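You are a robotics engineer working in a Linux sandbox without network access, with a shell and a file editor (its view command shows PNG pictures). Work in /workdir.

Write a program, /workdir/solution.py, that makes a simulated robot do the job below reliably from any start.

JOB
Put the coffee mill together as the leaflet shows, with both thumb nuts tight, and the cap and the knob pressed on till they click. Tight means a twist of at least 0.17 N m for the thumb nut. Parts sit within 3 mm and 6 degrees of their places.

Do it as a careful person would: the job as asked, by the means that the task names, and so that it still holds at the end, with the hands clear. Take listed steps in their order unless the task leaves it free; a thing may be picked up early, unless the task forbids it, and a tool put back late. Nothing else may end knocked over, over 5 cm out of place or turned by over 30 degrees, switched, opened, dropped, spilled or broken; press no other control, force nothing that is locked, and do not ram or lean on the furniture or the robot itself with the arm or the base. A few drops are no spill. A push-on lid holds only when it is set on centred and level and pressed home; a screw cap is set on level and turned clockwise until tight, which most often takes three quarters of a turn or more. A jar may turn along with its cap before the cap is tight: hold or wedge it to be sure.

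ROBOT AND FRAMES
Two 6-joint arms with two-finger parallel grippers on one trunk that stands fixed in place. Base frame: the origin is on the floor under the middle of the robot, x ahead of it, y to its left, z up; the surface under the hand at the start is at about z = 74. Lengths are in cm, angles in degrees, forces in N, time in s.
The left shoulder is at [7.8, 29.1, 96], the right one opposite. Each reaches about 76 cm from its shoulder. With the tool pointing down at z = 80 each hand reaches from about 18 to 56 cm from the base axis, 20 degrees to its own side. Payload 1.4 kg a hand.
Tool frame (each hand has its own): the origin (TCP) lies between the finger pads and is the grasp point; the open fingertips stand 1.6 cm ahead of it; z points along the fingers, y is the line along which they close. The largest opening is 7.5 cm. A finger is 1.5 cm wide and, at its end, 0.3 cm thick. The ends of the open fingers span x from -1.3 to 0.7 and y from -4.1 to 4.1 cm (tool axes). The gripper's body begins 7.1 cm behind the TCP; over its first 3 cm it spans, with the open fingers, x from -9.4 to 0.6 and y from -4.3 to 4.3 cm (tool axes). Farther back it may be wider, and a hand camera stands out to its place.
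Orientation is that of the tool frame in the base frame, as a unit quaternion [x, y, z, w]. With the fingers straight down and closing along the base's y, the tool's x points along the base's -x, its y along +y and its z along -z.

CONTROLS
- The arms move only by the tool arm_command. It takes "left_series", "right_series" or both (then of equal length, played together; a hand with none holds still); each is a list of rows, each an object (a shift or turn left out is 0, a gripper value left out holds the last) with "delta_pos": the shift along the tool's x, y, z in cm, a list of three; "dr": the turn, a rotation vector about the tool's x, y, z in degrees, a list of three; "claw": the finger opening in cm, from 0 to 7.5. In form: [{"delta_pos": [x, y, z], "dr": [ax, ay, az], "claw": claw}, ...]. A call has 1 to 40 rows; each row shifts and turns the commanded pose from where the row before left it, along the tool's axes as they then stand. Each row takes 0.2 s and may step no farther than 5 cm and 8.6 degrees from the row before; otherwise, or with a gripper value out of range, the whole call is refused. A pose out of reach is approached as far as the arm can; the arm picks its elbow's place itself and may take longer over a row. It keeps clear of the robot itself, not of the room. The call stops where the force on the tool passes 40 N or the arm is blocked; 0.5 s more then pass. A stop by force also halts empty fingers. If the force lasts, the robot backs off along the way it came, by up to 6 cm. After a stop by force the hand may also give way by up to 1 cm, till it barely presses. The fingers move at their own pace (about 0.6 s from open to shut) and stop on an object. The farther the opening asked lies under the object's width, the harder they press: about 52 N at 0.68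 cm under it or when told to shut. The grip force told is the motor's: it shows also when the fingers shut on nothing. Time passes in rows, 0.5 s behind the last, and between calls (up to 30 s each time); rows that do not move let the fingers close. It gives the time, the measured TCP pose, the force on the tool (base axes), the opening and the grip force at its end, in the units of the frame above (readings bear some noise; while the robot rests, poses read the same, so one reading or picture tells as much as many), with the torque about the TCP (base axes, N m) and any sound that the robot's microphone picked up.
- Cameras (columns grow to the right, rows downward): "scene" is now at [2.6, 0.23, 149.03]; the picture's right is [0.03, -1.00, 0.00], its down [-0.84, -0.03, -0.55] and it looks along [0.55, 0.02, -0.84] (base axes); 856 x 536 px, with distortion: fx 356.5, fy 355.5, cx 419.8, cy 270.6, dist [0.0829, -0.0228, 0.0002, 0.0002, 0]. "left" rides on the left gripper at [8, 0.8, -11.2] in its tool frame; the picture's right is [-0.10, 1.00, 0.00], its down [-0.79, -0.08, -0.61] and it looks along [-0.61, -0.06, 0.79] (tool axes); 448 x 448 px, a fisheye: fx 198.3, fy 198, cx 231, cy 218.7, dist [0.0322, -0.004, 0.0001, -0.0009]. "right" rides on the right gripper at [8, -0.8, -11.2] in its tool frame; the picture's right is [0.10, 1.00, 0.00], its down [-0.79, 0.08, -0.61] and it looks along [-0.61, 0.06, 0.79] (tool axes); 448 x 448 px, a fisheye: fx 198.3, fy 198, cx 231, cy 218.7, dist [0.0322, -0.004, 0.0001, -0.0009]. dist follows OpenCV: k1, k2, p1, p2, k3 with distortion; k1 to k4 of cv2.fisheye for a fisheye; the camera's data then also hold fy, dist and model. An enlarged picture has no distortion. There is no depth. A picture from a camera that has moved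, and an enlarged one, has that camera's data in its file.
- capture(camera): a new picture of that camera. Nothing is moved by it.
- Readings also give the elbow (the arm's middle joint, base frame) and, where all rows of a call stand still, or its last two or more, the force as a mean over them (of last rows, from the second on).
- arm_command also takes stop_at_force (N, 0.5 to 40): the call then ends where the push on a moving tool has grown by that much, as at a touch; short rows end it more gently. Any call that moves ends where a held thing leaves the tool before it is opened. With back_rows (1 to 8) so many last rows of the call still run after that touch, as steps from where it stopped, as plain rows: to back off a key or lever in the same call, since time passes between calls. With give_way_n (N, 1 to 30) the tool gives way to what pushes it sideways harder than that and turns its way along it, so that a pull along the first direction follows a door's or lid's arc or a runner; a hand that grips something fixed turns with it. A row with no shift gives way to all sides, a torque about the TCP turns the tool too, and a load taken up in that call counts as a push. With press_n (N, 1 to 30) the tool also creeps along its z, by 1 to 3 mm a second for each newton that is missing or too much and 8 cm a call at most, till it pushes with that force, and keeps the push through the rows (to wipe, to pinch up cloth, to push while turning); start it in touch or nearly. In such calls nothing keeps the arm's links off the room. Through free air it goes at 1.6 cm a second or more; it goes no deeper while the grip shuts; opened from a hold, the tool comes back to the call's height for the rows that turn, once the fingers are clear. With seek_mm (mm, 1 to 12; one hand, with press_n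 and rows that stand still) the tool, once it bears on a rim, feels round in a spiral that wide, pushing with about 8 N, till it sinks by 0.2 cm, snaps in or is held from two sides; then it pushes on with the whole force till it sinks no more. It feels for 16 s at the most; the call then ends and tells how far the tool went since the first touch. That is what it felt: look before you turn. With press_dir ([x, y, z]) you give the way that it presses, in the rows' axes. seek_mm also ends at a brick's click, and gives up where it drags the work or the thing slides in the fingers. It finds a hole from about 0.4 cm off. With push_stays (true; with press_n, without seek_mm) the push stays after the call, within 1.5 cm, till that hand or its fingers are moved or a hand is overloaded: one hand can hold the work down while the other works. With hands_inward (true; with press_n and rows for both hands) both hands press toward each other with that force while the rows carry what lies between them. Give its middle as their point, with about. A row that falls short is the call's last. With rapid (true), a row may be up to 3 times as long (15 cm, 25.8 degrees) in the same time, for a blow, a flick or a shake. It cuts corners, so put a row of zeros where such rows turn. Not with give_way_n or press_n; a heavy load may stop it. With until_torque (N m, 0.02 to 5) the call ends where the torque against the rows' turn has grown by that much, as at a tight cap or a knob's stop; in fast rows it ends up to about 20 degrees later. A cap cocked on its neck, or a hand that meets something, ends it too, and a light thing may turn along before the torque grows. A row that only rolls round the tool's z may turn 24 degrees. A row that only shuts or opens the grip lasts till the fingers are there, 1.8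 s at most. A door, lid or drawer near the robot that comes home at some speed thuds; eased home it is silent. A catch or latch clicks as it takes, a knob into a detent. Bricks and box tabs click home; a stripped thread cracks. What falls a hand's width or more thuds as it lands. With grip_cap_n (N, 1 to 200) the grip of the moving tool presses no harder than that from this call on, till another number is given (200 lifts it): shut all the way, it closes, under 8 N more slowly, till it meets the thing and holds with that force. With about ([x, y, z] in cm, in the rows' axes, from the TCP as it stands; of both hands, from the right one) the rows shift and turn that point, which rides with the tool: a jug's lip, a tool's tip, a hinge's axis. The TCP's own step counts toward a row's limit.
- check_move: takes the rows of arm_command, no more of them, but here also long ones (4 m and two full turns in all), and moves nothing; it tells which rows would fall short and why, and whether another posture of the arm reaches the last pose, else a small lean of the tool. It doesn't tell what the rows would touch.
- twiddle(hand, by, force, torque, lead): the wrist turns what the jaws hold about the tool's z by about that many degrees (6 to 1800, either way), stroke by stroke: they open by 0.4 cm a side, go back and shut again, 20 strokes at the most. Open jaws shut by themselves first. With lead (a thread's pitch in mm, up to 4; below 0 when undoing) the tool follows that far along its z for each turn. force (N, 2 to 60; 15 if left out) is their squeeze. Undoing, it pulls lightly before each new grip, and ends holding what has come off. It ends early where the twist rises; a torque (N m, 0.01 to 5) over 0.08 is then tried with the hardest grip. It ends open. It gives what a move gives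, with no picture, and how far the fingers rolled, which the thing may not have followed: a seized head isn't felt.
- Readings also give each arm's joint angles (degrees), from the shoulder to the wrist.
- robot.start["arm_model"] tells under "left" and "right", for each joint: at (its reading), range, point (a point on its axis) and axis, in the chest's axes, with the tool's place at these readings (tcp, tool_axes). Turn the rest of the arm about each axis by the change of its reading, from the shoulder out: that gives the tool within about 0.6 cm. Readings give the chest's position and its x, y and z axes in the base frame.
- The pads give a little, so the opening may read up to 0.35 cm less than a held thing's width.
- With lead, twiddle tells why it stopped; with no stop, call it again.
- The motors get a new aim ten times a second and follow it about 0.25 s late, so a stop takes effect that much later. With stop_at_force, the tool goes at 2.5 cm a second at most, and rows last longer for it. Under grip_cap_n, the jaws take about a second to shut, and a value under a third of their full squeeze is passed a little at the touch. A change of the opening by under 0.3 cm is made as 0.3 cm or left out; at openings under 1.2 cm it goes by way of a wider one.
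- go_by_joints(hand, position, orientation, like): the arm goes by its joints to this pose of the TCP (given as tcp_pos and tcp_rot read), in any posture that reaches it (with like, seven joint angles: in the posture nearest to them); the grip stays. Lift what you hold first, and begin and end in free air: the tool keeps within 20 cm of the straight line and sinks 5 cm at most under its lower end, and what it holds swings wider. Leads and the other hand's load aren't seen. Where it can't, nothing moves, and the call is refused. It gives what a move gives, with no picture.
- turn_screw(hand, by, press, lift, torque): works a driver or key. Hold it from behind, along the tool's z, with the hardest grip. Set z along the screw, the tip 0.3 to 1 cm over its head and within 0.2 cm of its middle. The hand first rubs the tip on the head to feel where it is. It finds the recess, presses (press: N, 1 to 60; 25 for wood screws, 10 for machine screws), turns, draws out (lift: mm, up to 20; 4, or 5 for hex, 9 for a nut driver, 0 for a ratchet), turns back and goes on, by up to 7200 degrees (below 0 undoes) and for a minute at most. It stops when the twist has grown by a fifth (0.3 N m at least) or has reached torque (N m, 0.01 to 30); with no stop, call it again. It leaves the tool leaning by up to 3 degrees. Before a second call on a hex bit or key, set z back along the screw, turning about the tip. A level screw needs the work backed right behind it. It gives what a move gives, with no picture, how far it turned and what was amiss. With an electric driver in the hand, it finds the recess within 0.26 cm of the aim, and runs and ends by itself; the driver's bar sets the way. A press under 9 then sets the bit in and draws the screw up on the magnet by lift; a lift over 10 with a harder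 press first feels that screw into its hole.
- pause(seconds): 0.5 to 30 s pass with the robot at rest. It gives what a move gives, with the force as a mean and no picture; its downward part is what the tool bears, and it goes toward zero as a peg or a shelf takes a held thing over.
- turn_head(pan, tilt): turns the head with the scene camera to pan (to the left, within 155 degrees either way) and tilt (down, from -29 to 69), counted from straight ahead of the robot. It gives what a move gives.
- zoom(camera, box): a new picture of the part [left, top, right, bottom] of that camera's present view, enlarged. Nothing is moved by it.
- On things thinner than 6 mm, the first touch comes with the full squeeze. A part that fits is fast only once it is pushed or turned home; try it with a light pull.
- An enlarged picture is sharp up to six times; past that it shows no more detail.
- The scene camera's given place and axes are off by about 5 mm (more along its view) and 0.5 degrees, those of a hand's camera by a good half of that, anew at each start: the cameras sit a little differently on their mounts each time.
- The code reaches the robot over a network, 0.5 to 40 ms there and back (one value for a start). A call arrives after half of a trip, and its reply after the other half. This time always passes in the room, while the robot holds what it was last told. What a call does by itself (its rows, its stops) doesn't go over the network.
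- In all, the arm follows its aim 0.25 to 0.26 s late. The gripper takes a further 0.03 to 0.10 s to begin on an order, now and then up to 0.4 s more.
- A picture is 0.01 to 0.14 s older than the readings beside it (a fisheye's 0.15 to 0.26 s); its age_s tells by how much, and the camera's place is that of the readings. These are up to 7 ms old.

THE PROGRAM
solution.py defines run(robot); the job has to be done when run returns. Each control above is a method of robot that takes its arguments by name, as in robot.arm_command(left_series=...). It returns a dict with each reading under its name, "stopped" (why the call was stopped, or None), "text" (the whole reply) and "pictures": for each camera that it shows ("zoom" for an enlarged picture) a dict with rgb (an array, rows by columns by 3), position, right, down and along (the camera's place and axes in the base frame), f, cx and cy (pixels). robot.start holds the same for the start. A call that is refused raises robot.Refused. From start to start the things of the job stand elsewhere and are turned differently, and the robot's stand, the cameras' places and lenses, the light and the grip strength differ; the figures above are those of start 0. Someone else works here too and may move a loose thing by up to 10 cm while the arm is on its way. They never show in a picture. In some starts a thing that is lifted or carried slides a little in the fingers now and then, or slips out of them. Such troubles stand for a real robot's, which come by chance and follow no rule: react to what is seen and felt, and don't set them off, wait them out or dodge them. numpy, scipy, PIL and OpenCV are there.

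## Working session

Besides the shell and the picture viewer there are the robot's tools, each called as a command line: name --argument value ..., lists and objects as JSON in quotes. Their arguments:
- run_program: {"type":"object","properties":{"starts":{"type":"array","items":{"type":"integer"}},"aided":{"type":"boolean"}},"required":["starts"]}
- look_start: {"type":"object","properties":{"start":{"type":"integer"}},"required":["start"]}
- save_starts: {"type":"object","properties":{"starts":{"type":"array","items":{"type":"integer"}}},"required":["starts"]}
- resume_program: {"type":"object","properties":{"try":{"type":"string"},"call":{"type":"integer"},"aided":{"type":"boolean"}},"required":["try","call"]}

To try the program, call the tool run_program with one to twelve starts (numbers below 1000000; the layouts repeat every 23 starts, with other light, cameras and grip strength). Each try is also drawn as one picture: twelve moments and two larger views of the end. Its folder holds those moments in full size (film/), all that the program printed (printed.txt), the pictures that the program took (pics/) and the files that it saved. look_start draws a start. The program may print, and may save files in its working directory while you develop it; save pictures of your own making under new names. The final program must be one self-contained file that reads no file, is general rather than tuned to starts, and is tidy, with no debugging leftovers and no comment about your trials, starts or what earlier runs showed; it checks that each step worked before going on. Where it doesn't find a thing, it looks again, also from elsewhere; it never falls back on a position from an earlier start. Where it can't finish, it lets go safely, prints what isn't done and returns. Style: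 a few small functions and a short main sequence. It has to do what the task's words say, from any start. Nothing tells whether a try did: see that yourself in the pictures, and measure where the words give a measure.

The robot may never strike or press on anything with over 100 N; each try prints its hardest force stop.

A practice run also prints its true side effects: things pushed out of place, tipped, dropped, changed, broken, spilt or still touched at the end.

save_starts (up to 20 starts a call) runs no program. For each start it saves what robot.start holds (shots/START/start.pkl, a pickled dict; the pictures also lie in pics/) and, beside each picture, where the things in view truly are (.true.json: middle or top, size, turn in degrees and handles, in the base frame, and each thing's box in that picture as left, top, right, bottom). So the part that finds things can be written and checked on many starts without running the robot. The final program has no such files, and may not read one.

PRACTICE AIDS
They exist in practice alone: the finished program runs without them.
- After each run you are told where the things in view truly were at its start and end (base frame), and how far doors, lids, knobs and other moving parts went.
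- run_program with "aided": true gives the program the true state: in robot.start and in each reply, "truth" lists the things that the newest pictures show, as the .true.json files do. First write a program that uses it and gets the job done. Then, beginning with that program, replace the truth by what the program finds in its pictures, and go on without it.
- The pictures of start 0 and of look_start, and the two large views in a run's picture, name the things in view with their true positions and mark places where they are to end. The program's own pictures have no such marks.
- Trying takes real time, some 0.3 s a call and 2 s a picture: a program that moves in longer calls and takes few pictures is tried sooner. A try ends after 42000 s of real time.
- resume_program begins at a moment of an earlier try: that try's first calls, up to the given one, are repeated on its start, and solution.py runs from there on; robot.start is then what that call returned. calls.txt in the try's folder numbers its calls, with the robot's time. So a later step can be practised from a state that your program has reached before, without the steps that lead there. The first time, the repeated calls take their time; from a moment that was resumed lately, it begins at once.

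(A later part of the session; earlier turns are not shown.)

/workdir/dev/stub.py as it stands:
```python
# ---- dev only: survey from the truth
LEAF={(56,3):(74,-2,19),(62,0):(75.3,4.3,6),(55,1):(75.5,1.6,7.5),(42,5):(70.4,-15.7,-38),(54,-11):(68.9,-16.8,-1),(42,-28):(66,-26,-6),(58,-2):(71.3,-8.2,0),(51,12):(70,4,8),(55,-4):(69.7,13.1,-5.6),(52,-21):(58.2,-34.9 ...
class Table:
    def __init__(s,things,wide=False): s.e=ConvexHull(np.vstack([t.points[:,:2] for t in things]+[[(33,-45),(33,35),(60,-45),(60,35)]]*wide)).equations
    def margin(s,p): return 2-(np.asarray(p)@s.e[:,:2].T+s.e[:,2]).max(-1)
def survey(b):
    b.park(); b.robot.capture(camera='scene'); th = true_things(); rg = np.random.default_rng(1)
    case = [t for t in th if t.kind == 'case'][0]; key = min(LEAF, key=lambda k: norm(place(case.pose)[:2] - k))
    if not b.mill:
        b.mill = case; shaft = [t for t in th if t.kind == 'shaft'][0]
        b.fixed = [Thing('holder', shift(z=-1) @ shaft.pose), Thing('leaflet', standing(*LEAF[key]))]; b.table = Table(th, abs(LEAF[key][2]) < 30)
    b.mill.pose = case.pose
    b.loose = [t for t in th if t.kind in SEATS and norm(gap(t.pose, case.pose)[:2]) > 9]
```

run_program --starts '[78,101,207,208,210,211,213,217,218]' --aided true

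```text
start 78: the program ran to its end; ended at 1777 s after 691 calls; force stops 0; side effects: none; picture: runs/041_start78/film.png
truly, at the start (base frame, cm): coffee mill case middle [52.3, -21.1, 79.7], turned -135.0 degrees; burr shaft middle [35.4, -16.3, 81.7], turned -134.0 degrees; ring burr middle [44.6, -7.6, 75.4], turned 99.0 degrees; bean hopper middle [65.7, -3.7, 76.3], turned -41.0 degrees; hopper lid middle [57.8, 7.0, 74.8], turned 71.0 degrees; steel spacer middle [25.8, -31.5, 74.5], turned -127.0 degrees; mill crank middle [33.0, -4.0, 75.0], turned 137.0 degrees; grounds drawer middle [41.4, 4.3, 76.2], turned 164.0 degrees; thumb nut middle [66.0, 15.4, 74.7], turned -41.0 degrees; thumb nut middle [51.1, 18.2, 74.7], turned -106.0 degrees; shaft cap middle [20.1, -30.6, 74.9], turned 79.0 degrees; crank knob middle [23.4, -16.9, 75.7], turned 95.0 degrees; shaft holder middle [35.4, -16.3, 75.0], turned -134.0 degrees; leaflet middle [65.6, -40.8, 87.3], turned -125.0 degrees
truly, at the end (base frame, cm): coffee mill case middle [43.6, -30.1, 79.7], turned -179.0 degrees; burr shaft middle [43.6, -30.1, 86.1], turned 179.0 degrees; ring burr middle [43.6, -30.1, 83.3], turned 100.0 degrees; bean hopper middle [43.7, -30.1, 86.0], turned 1.0 degrees; hopper lid middle [43.7, -30.1, 88.7], turned 54.0 degrees; steel spacer middle [43.7, -30.1, 90.1], turned 147.0 degrees; mill crank middle [39.4, -30.0, 91.4], turned 179.0 degrees; grounds drawer middle [43.4, -27.9, 77.4], turned -179.0 degrees; thumb nut middle [48.5, -25.0, 84.8], turned -104.0 degrees; thumb nut middle [38.7, -35.2, 84.8], turned 58.0 degrees; shaft cap middle [43.6, -30.0, 92.8], turned 69.0 degrees; crank knob middle [35.3, -29.9, 92.6], turned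 -169.0 degrees
[644 step 16] Trouble: the drawer does not go on
real 2765 cpu 298 MB 353 feels 2

start 101: the program ran to its end; ended at 1716 s after 546 calls; force stops 0; side effects: none; picture: runs/041_start101/film.png
truly, at the start (base frame, cm): coffee mill case middle [52.3, -21.1, 79.7], turned -135.0 degrees; burr shaft middle [35.4, -16.3, 81.7], turned -134.0 degrees; ring burr middle [44.6, -7.6, 75.4], turned 99.0 degrees; bean hopper middle [65.7, -3.7, 76.3], turned -41.0 degrees; hopper lid middle [57.8, 7.0, 74.8], turned 71.0 degrees; steel spacer middle [25.8, -31.5, 74.5], turned -127.0 degrees; mill crank middle [33.0, -4.0, 75.0], turned 137.0 degrees; grounds drawer middle [41.4, 4.3, 76.2], turned 164.0 degrees; thumb nut middle [66.0, 15.4, 74.7], turned -41.0 degrees; thumb nut middle [51.1, 18.2, 74.7], turned -106.0 degrees; shaft cap middle [20.1, -30.6, 74.9], turned 79.0 degrees; crank knob middle [23.4, -16.9, 75.7], turned 95.0 degrees; shaft holder middle [35.4, -16.3, 75.0], turned -134.0 degrees
truly, at the end (base frame, cm): coffee mill case middle [43.3, -30.1, 79.7], turned 180.0 degrees; burr shaft middle [43.4, -30.1, 86.1], turned 179.0 degrees; ring burr middle [43.4, -30.1, 83.3], turned 99.0 degrees; bean hopper middle [43.5, -30.1, 86.0], turned 0.0 degrees; hopper lid middle [57.8, 7.1, 74.8], turned 70.0 degrees; steel spacer middle [25.8, -31.5, 74.5], turned -127.0 degrees; mill crank middle [33.0, -4.0, 75.0], turned 137.0 degrees; grounds drawer middle [41.4, 4.3, 76.2], turned 164.0 degrees; thumb nut middle [56.8, 4.7, 75.4], turned -74.0 degrees; thumb nut middle [38.3, -35.1, 84.8], turned 120.0 degrees; shaft cap middle [20.1, -30.6, 74.9], turned 79.0 degrees; crank knob middle [23.4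, -16.9, 75.7], turned 95.0 degrees
[281 step 7] Trouble: the nut slipped out of the fingers
[325 step 7] Trouble: the nut is nowhere to be seen
[369 step 7] Trouble: the nut is nowhere to be seen
[413 step 7] Trouble: the nut is nowhere to be seen
[457 step 7] Trouble: the nut is nowhere to be seen
[501 step 7] Trouble: the nut is nowhere to be seen
[545 step 7] Trouble: the nut is nowhere to be seen
[545 step 7] Not done: the second nut, tightening it, the lid, the spacer, the crank, the cap, pressing it on, the knob, pressing it on, the drawer, shutting it
real 2459 cpu 494 MB 365 feels 1

start 207: the program ran to its end; ended at 1913 s after 674 calls; force stops 0; side effects: none; picture: runs/041_start207/film.png
truly, at the start (base frame, cm): coffee mill case middle [55.6, 2.8, 79.7], turned -83.0 degrees; burr shaft middle [58.6, -10.3, 81.7], turned -109.0 degrees; ring burr middle [43.5, -20.0, 75.4], turned -13.0 degrees; bean hopper middle [51.5, 20.0, 76.3], turned 2.0 degrees; hopper lid middle [42.6, 33.9, 74.8], turned -73.0 degrees; steel spacer middle [38.2, -31.6, 74.5], turned -56.0 degrees; mill crank middle [47.5, -32.6, 75.0], turned -61.0 degrees; grounds drawer middle [37.8, 13.1, 76.2], turned 178.0 degrees; thumb nut middle [62.9, 32.6, 74.7], turned 46.0 degrees; thumb nut middle [38.9, 24.4, 74.7], turned -173.0 degrees; shaft cap middle [51.3, -23.8, 74.9], turned -151.0 degrees; crank knob middle [50.6, -17.6, 75.7], turned -29.0 degrees; shaft holder middle [58.6, -10.3, 75.0], turned -109.0 degrees
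truly, at the end (base frame, cm): coffee mill case middle [49.0, 2.6, 79.7], turned -130.0 degrees; ring burr middle [48.9, 2.6, 83.3], turned -9.0 degrees; bean hopper middle [48.9, 2.7, 86.0], turned 50.0 degrees; hopper lid middle [48.8, 2.7, 88.7], turned -173.0 degrees; steel spacer middle [48.8, 2.7, 90.1], turned -19.0 degrees; mill crank middle [45.9, -0.5, 91.4], turned -132.0 degrees; grounds drawer middle [53.1, 42.0, 76.2], turned -121.0 degrees; thumb nut middle [48.4, 9.6, 85.4], turned -3.0 degrees; thumb nut middle [49.6, -4.5, 85.4], turned 163.0 degrees; shaft cap middle [48.7, 2.7, 92.8], turned -129.0 degrees; crank knob middle [50.6, -17.6, 75.7], turned -29.0 degrees
[84 step 2] LAID shaft [59.0, -24.0]
[95 step 2] closer shaft [59.7, -24.3] tilt 96 axis -119 share 0.74
[95 step 2] RAKE shaft
[114 step 2] closer shaft [58.6, -29.5] tilt 96 axis -117 share 0.70
[214 step 5] LAID nut [41.0, 15.0]
[224 step 5] closer nut [41.6, 15.1] tilt 90 axis 57 share 0.68
[266 step 7] LAID nut [44.0, 24.0]
[276 step 7] closer nut [44.2, 23.3] tilt 90 axis -60 share 0.71
[294 step 7] LAID nut [50.0, 27.0]
[304 step 7] closer nut [50.3, 26.7] tilt 180 axis -116 share 0.87
[328 step 7] closer nut [43.9, 21.3] tilt 90 axis -117 share 0.79
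[400 step 10] LAID spacer [41.0, -15.0]
[411 step 10] closer spacer [40.8, -14.6] tilt 90 axis 123 share 0.79
[455 step 11] LAID crank [41.0, 15.0]
[466 step 11] closer crank [40.3, 15.2] tilt 90 axis 179 share 0.83
[492 step 11] closer crank [47.3, 21.2] tilt 90 axis -121 share 0.84
[534 step 12] LAID cap [56.0, -27.0]
[544 step 12] closer cap [56.7, -27.2] tilt 90 axis -120 share 0.68
[587 step 13] Trouble: the cap did not click
[618 step 13] Trouble: the cap did not click
[647 step 13] Trouble: the cap did not click
real 2919 cpu 665 MB 382 feels 5

start 208: the program ran to its end; ended at 1590 s after 539 calls; force stops 0; side effects: none; picture: runs/041_start208/film.png
truly, at the start (base frame, cm): coffee mill case middle [62.2, 0.0, 79.7], turned -180.0 degrees; burr shaft middle [47.1, -14.2, 81.7], turned -56.0 degrees; ring burr middle [48.6, -4.1, 75.4], turned -94.0 degrees; bean hopper middle [51.9, 23.3, 76.3], turned 87.0 degrees; hopper lid middle [51.2, 47.9, 74.8], turned -26.0 degrees; steel spacer middle [45.4, 8.3, 74.5], turned -171.0 degrees; mill crank middle [51.4, -28.3, 75.0], turned 103.0 degrees; grounds drawer middle [37.8, 18.6, 76.2], turned -158.0 degrees; thumb nut middle [64.5, 14.1, 74.7], turned 90.0 degrees; thumb nut middle [41.0, 0.3, 74.7], turned 132.0 degrees; shaft cap middle [36.1, -14.8, 74.9], turned 149.0 degrees; crank knob middle [40.4, -38.2, 75.7], turned -86.0 degrees; shaft holder middle [47.1, -14.2, 75.0], turned -56.0 degrees
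truly, at the end (base frame, cm): coffee mill case middle [49.5, 1.4, 79.7], turned -140.0 degrees; burr shaft middle [49.4, 1.3, 86.1], turned -49.0 degrees; ring burr middle [49.5, 1.4, 83.3], turned -129.0 degrees; bean hopper middle [49.4, 1.3, 86.0], turned 40.0 degrees; hopper lid middle [49.4, 1.3, 88.7], turned -31.0 degrees; steel spacer middle [49.4, 1.3, 90.1], turned -42.0 degrees; mill crank middle [46.2, -1.6, 91.3], turned -138.0 degrees; grounds drawer middle [37.8, 18.6, 76.2], turned -158.0 degrees; thumb nut middle [50.2, 8.5, 85.4], turned 62.0 degrees; thumb nut middle [48.9, -5.6, 85.4], turned 138.0 degrees; shaft cap middle [49.3, 1.2, 92.8], turned -159.0 degrees; crank knob middle [40.4, -38.2, 75.7], turned -86.0 degrees
[121 step 3] Trouble: the ring has been moved
[206 step 5] LAID nut [38.0, -0.0]
[217 step 5] closer nut [37.5, -0.2] tilt 90 axis -151 share 0.81
[259 step 7] LAID nut [38.0, 6.0]
[270 step 7] closer nut [37.6, 5.5] tilt 90 axis -150 share 0.86
[270 step 7] cannot lay nut
[348 step 10] LAID spacer [41.0, -6.0]
[359 step 10] closer spacer [40.8, -6.7] tilt 90 axis -147 share 0.76
[359 step 10] RAKE spacer
[377 step 10] closer spacer [40.2, -12.2] tilt 90 axis -24 share 0.82
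[420 step 11] LAID crank [56.0, -24.0]
[430 step 11] closer crank [56.3, -24.1] tilt 90 axis 123 share 0.80
[456 step 11] closer crank [55.9, -24.2] tilt 0 axis 171 share 0.84
[493 step 12] LAID cap [56.0, -9.0]
[503 step 12] closer cap [55.8, -9.3] tilt 90 axis -88 share 0.56
real 2448 cpu 519 MB 368 feels 4

start 210: the program ran to its end; ended at 3300 s after 980 calls; force stops 0; side effects: none; picture: runs/041_start210/film.png
truly, at the start (base frame, cm): coffee mill case middle [42.3, 4.9, 79.7], turned 115.0 degrees; burr shaft middle [45.6, -12.8, 81.7], turned -108.0 degrees; ring burr middle [53.6, 17.9, 75.4], turned 12.0 degrees; bean hopper middle [72.7, 7.8, 76.3], turned 53.0 degrees; hopper lid middle [77.1, 35.6, 74.8], turned 168.0 degrees; steel spacer middle [37.1, -18.0, 74.5], turned -26.0 degrees; mill crank middle [27.9, -13.9, 75.0], turned 8.0 degrees; grounds drawer middle [62.0, 24.3, 76.2], turned -136.0 degrees; thumb nut middle [59.3, 5.3, 74.7], turned 105.0 degrees; thumb nut middle [46.3, 20.8, 74.7], turned 25.0 degrees; shaft cap middle [52.1, 25.6, 74.9], turned 26.0 degrees; crank knob middle [29.5, -1.9, 75.7], turned -161.0 degrees; shaft holder middle [45.6, -12.8, 75.0], turned -108.0 degrees
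truly, at the end (base frame, cm): coffee mill case middle [49.2, 4.0, 79.7], turned -142.0 degrees; burr shaft middle [49.3, 4.0, 86.1], turned -11.0 degrees; ring burr middle [49.3, 4.0, 83.3], turned 6.0 degrees; bean hopper middle [49.3, 4.0, 86.0], turned 38.0 degrees; hopper lid middle [49.3, 4.0, 88.7], turned 122.0 degrees; steel spacer middle [49.3, 4.0, 90.1], turned 30.0 degrees; mill crank middle [36.5, -23.2, 75.0], turned 178.0 degrees; grounds drawer middle [62.0, 24.3, 76.2], turned -136.0 degrees; thumb nut middle [48.4, -3.1, 85.4], turned 16.0 degrees; thumb nut middle [50.1, 11.0, 85.4], turned 45.0 degrees; shaft cap middle [52.1, 25.6, 74.9], turned 26.0 degrees; crank knob middle [29.5, -1.9, 75.7], turned -161.0 degrees
[84 step 2] LAID shaft [44.0, -30.0]
[95 step 2] closer shaft [44.1, -30.4] tilt 96 axis -89 share 0.78
[95 step 2] RAKE shaft
[114 step 2] closer shaft [35.8, -33.0] tilt 96 axis -48 share 0.64
[245 step 5] LAID nut [32.0, -18.0]
[256 step 5] closer nut [31.3, -18.2] tilt 90 axis -180 share 0.79
[298 step 7] LAID nut [26.0, -24.0]
[309 step 7] closer nut [26.0, -23.9] tilt 90 axis -89 share 0.70
[324 step 7] LAID nut [41.0, -6.0]
[334 step 7] closer nut [41.2, -5.8] tilt 180 axis 55 share 0.85
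[363 step 7] closer nut [38.0, -3.2] tilt 180 axis 107 share 0.84
[394 step 7] closer nut [38.0, -3.1] tilt 90 axis 121 share 0.87
[473 step 10] LAID spacer [38.0, -3.0]
[483 step 10] closer spacer [38.1, -3.5] tilt 90 axis 91 share 0.72
[507 step 10] closer spacer [38.0, -3.1] tilt 90 axis -59 share 0.84
[551 step 11] LAID crank [29.0, -18.0]
[561 step 11] closer crank [28.8, -18.2] tilt 90 axis 62 share 0.81
[561 step 11] RAKE crank
[579 step 11] closer crank [24.9, -22.3] tilt 90 axis 82 share 0.86
[603 step 11] closer crank [25.5, -21.3] tilt 90 axis 60 share 0.75
[629 step 11] closer crank [35.1, -24.1] tilt 0 axis -176 share 0.80
[664 step 11] Trouble: the crank does not go on
[702 step 11] Trouble: the crank does not go on
[752 step 11] Trouble: the crank does not go on
[801 step 11] Trouble: the crank does not go on
[854 step 11] Trouble: the crank does not go on
[904 step 11] Trouble: the crank does not go on
[971 step 11] Trouble: the crank does not go on
[971 step 11] Not done: the crank, the cap, pressing it on, the knob, pressing it on, the drawer, shutting it
real 5382 cpu 1121 MB 393 feels 11

start 211: the program ran to its end; ended at 1422 s after 404 calls; force stops 0; side effects: none; picture: runs/041_start211/film.png
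truly, at the start (base frame, cm): coffee mill case middle [53.9, -11.1, 79.7], turned 153.0 degrees; burr shaft middle [49.6, -25.3, 81.7], turned -97.0 degrees; ring burr middle [34.3, -37.1, 75.4], turned 118.0 degrees; bean hopper middle [54.8, 9.5, 76.3], turned 73.0 degrees; hopper lid middle [33.6, 33.7, 74.8], turned -71.0 degrees; steel spacer middle [42.8, -26.9, 74.5], turned -96.0 degrees; grounds drawer middle [36.9, 14.1, 76.2], turned -41.0 degrees; thumb nut middle [57.0, 20.9, 74.7], turned -92.0 degrees; thumb nut middle [52.0, 21.3, 74.7], turned 160.0 degrees; shaft cap middle [35.6, -44.2, 74.9], turned -24.0 degrees; crank knob middle [32.1, -4.9, 75.7], turned -77.0 degrees; shaft holder middle [49.6, -25.3, 75.0], turned -97.0 degrees
truly, at the end (base frame, cm): coffee mill case middle [35.6, -9.9, 79.7], turned 170.0 degrees; burr shaft middle [35.6, -9.9, 86.1], turned -102.0 degrees; ring burr middle [35.6, -9.9, 83.3], turned 125.0 degrees; bean hopper middle [39.0, -26.4, 76.9], turned -22.0 degrees; hopper lid middle [33.6, 33.7, 74.8], turned -71.0 degrees; steel spacer middle [42.8, -26.9, 74.5], turned -96.0 degrees; mill crank middle [59.6, -31.3, 75.0], turned 138.0 degrees; grounds drawer middle [36.9, 14.1, 76.2], turned -41.0 degrees; thumb nut middle [57.0, 20.9, 74.7], turned -92.0 degrees; thumb nut middle [52.0, 21.3, 74.7], turned 160.0 degrees; shaft cap middle [35.6, -44.2, 74.9], turned -24.0 degrees; crank knob middle [32.1, -23.9, 75.7], turned -77.0 degrees
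[92 step 3] Trouble: the ring slipped out of the fingers
[102 step 3] closer ring [36.0, -35.7] tilt 0 axis 79 share 0.81
[174 step 4] Trouble: the hopper does not go on
[176 step 4] Trouble: the hopper slipped out of the fingers
[191 step 4] Trouble: the hopper is not where it should be
[250 step 4] Trouble: the hopper is nowhere to be seen
[309 step 4] Trouble: the hopper is nowhere to be seen
[344 step 4] Trouble: the hopper is not where it should be
[403 step 4] Trouble: the hopper is nowhere to be seen
[403 step 4] Not done: the hopper, the first nut, tightening it, the second nut, tightening it, the lid, the spacer, the crank, the cap, pressing it on, the knob, pressing it on, the drawer, shutting it
real 2366 cpu 590 MB 350 feels 2

start 213: the program ran to its end; ended at 834 s after 272 calls; force stops 0; side effects: none; picture: runs/041_start213/film.png
truly, at the start (base frame, cm): coffee mill case middle [58.2, -2.3, 79.7], turned 17.0 degrees; burr shaft middle [51.0, -19.5, 81.7], turned -64.0 degrees; ring burr middle [42.3, -34.8, 75.4], turned 162.0 degrees; bean hopper middle [58.5, 19.5, 76.3], turned -135.0 degrees; hopper lid middle [40.3, 12.6, 74.8], turned -78.0 degrees; steel spacer middle [41.8, -21.0, 74.5], turned 144.0 degrees; mill crank middle [54.5, -42.9, 75.0], turned -110.0 degrees; grounds drawer middle [37.9, 29.0, 76.2], turned 124.0 degrees; thumb nut middle [46.5, -9.4, 74.7], turned -57.0 degrees; thumb nut middle [39.2, 5.5, 74.7], turned 166.0 degrees; shaft cap middle [48.5, -30.4, 74.9], turned 74.0 degrees; shaft holder middle [51.0, -19.5, 75.0], turned -64.0 degrees
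truly, at the end (base frame, cm): coffee mill case middle [40.1, -8.7, 79.7], turned 10.0 degrees; burr shaft middle [40.0, -8.8, 86.1], turned -85.0 degrees; ring burr middle [40.0, -8.8, 83.3], turned -155.0 degrees; bean hopper middle [40.0, -8.8, 86.0], turned -170.0 degrees; hopper lid middle [40.3, 12.6, 74.8], turned -78.0 degrees; steel spacer middle [41.8, -21.0, 74.5], turned 144.0 degrees; mill crank middle [54.5, -42.9, 75.0], turned -110.0 degrees; grounds drawer middle [37.9, 29.0, 76.2], turned 124.0 degrees; thumb nut middle [56.2, -33.1, 75.1], turned 149.0 degrees; thumb nut middle [36.0, -14.5, 85.4], turned -169.0 degrees; shaft cap middle [48.5, -30.4, 74.9], turned 74.0 degrees; crank knob middle [69.5, -33.4, 75.7], turned -163.0 degrees; shaft holder middle [50.1, -19.7, 75.0], turned -64.0 degrees
[81 step 2] LAID shaft [44.0, -30.0]
[92 step 2] closer shaft [44.5, -30.4] tilt 96 axis -60 share 0.64
[92 step 2] RAKE shaft
[111 step 2] closer cap [48.3, -30.7] tilt 0 axis 17 share 0.92
[112 step 2] closer shaft [40.6, -29.3] tilt 96 axis -54 share 0.66
[140 step 2] closer shaft [43.9, -48.3] tilt 96 axis 59 share 0.65
[238 step 5] LAID nut [56.0, -33.0]
[248 step 5] closer cap [48.3, -30.7] tilt 0 axis 15 share 0.89
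[272 step 7] tion.py", line 1957, in run
    if not attempt(bench, *step):
           ~~~~~~~^^^^^^^^^^^^^^
  File "solution.py", line 2067, in attempt
    return _attempt(bench, *step)
  File "solution.py", line 1945, in attempt
    step(bench, *details)
    ~~~~^^^^^^^^^^^^^^^^^
  File "solution.py", line 2102, in fit2
    TODO.remove(kind); thing = [t for t in bench.loose if t.kind == kind][0]
                               ~~~~~~~~~~~~~~~~~~~~~~~~~~~~~~~~~~~~~~~~~~^^^
IndexError: list index out of range

real 1430 cpu 358 MB 358 feels 2

start 217: the program ran to its end; ended at 1275 s after 408 calls; force stops 0; side effects: none; picture: runs/041_start217/film.png
truly, at the start (base frame, cm): coffee mill case middle [57.3, -24.3, 79.7], turned -113.0 degrees; burr shaft middle [47.3, -6.6, 81.7], turned -59.0 degrees; ring burr middle [63.6, 6.2, 75.4], turned -99.0 degrees; bean hopper middle [52.9, 30.5, 76.3], turned -5.0 degrees; hopper lid middle [55.3, 47.2, 74.8], turned 21.0 degrees; steel spacer middle [37.4, -30.4, 74.5], turned 155.0 degrees; mill crank middle [32.6, -22.2, 75.0], turned 82.0 degrees; grounds drawer middle [35.4, 19.7, 76.2], turned -65.0 degrees; thumb nut middle [37.2, 34.7, 74.7], turned 37.0 degrees; thumb nut middle [41.4, 40.7, 74.7], turned 115.0 degrees; shaft cap middle [52.9, 10.9, 74.9], turned 101.0 degrees; crank knob middle [32.8, 4.0, 75.7], turned 59.0 degrees; shaft holder middle [47.3, -6.6, 75.0], turned -59.0 degrees
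truly, at the end (base frame, cm): coffee mill case middle [36.0, -16.1, 79.7], turned -21.0 degrees; burr shaft middle [36.1, -16.2, 86.1], turned -21.0 degrees; bean hopper middle [36.1, -16.2, 86.0], turned -21.0 degrees; hopper lid middle [36.2, -16.2, 88.7], turned -73.0 degrees; steel spacer middle [36.2, -16.3, 90.1], turned -133.0 degrees; mill crank middle [40.2, -17.8, 91.3], turned -22.0 degrees; grounds drawer middle [35.4, 19.7, 76.2], turned -65.0 degrees; thumb nut middle [42.5, -13.3, 85.4], turned -28.0 degrees; thumb nut middle [29.6, -19.0, 85.4], turned -27.0 degrees; shaft cap middle [36.3, -16.3, 92.8], turned -173.0 degrees; crank knob middle [32.8, 4.0, 75.7], turned 59.0 degrees
[152 step 5] LAID nut [32.0, 9.0]
[163 step 5] closer nut [31.7, 8.5] tilt 90 axis -146 share 0.90
[188 step 7] cannot lay nut
[213 step 7] closer nut [41.3, 6.0] tilt 90 axis -60 share 0.69
[273 step 10] LAID spacer [41.0, -36.0]
[283 step 10] closer spacer [41.2, -35.6] tilt 90 axis 58 share 0.77
[305 step 11] cannot lay crank
[343 step 12] LAID cap [50.0, 21.0]
[353 step 12] closer cap [50.2, 21.0] tilt 90 axis 59 share 0.79
[353 step 12] RAKE cap
[371 step 12] closer cap [43.3, 25.2] tilt 90 axis 60 share 0.76
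real 2061 cpu 446 MB 356 feels 2

start 218: the program ran to its end; ended at 1442 s after 471 calls; force stops 0; side effects: none; picture: runs/041_start218/film.png
truly, at the start (base frame, cm): coffee mill case middle [44.3, -28.1, 79.7], turned -92.0 degrees; burr shaft middle [52.7, -6.1, 81.7], turned -62.0 degrees; ring burr middle [44.3, 2.1, 75.4], turned -32.0 degrees; bean hopper middle [33.3, 15.3, 76.3], turned 80.0 degrees; hopper lid middle [39.1, 29.3, 74.8], turned -166.0 degrees; steel spacer middle [36.4, 0.4, 74.5], turned 124.0 degrees; mill crank middle [31.7, -11.7, 75.0], turned -84.0 degrees; grounds drawer middle [29.0, 40.9, 76.2], turned -118.0 degrees; thumb nut middle [26.8, 30.5, 74.7], turned -88.0 degrees; thumb nut middle [49.7, 38.8, 74.7], turned 159.0 degrees; shaft cap middle [49.6, 15.2, 74.9], turned -8.0 degrees; crank knob middle [28.8, -31.9, 75.7], turned -6.0 degrees; shaft holder middle [52.7, -6.1, 75.0], turned -62.0 degrees
truly, at the end (base frame, cm): coffee mill case middle [39.8, -14.3, 79.7], turned -31.0 degrees; ring burr middle [39.8, -14.3, 83.3], turned 12.0 degrees; bean hopper middle [39.9, -14.2, 86.0], turned -31.0 degrees; hopper lid middle [39.9, -14.2, 88.7], turned -152.0 degrees; steel spacer middle [39.9, -14.2, 90.1], turned -84.0 degrees; mill crank middle [43.6, -16.2, 91.3], turned -30.0 degrees; grounds drawer middle [29.0, 40.9, 76.2], turned -118.0 degrees; thumb nut middle [32.9, -16.1, 85.4], turned 107.0 degrees; thumb nut middle [46.6, -12.5, 85.4], turned -158.0 degrees; shaft cap middle [40.0, -14.1, 92.8], turned -99.0 degrees; crank knob middle [28.8, -31.9, 75.7], turned -6.0 degrees
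[138 step 5] cannot lay nut
[179 step 7] LAID nut [38.0, 6.0]
[189 step 7] closer nut [38.1, 6.3] tilt 90 axis 61 share 0.77
[208 step 7] LAID nut [32.0, 12.0]
[218 step 7] closer nut [31.5, 10.4] tilt 90 axis 8 share 0.82
[283 step 10] LAID spacer [47.0, -24.0]
[308 step 10] closer spacer [47.3, -24.3] tilt 90 axis 93 share 0.83
[326 step 10] closer spacer [39.1, -25.6] tilt 90 axis 100 share 0.65
[344 step 10] closer spacer [31.1, -26.5] tilt 90 axis -82 share 0.68
[362 step 10] closer spacer [26.3, -20.5] tilt 90 axis -51 share 0.62
[386 step 11] cannot lay crank
[424 step 12] LAID cap [41.0, -3.0]
[434 step 12] closer cap [41.0, -2.9] tilt 90 axis 61 share 0.74
real 2671 cpu 729 MB 438 feels 0
```

```bash
cd /workdir && ls && wc -l src/* && ls runs | tail -8 && cat dev/mk.py
```

```text
dev
old
pics
runs
shots
solution.py
src
start0
tmp
  145 src/a_geom.py
  138 src/b_shapes.py
  100 src/c_parts.py
  126 src/d_fit.py
  201 src/e_arm.py
  435 src/f_plan.py
  213 src/g_find.py
  176 src/h_bench.py
  389 src/i_steps.py
   39 src/j_main.py
 1962 total
041_start207
041_start208
041_start210
041_start211
041_start213
041_start217
041_start218
041_start78
"""mk.py [final] [stub] [stop=K] [resume=RUN:K] [extra=file]: builds solution.py"""
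import sys, glob, pickle, base64, zlib
o = dict((a.split('=') + [1])[:2] for a in sys.argv[1:])
s = ''.join(open(f).read() for f in sorted(glob.glob('/workdir/src/[a-z]_*.py')))
if 'final' not in o:
    if 'stub' in o: s += '\n' + open('/workdir/dev/stub.py').read()
    s += '\n' + open('/workdir/dev/debug.py').read() + f"\nSTOP = {o.get('stop', 99)}\nRESUME = None\nSKIP = [{o.get('skip', '')}]\n"
    if 'resume' in o:
        run, k = o['resume'].split(':'); st = pickle.load(open(glob.glob(f'/workdir/runs/{run}*')[0] + '/states.pkl', 'rb'))[int(k)]
        s += f"RESUME = {k}, pickle.loads(zlib.decompress(base64.b64decode({base64.b64encode(zlib.compress(pickle.dumps(st)))!r})))\n"; print('resume at call', st['call'])
    if 'extra' in o: s += open(o['extra']).read()
open('/workdir/solution.py', 'w').write(s); compile(s, 'solution', 'exec')
```

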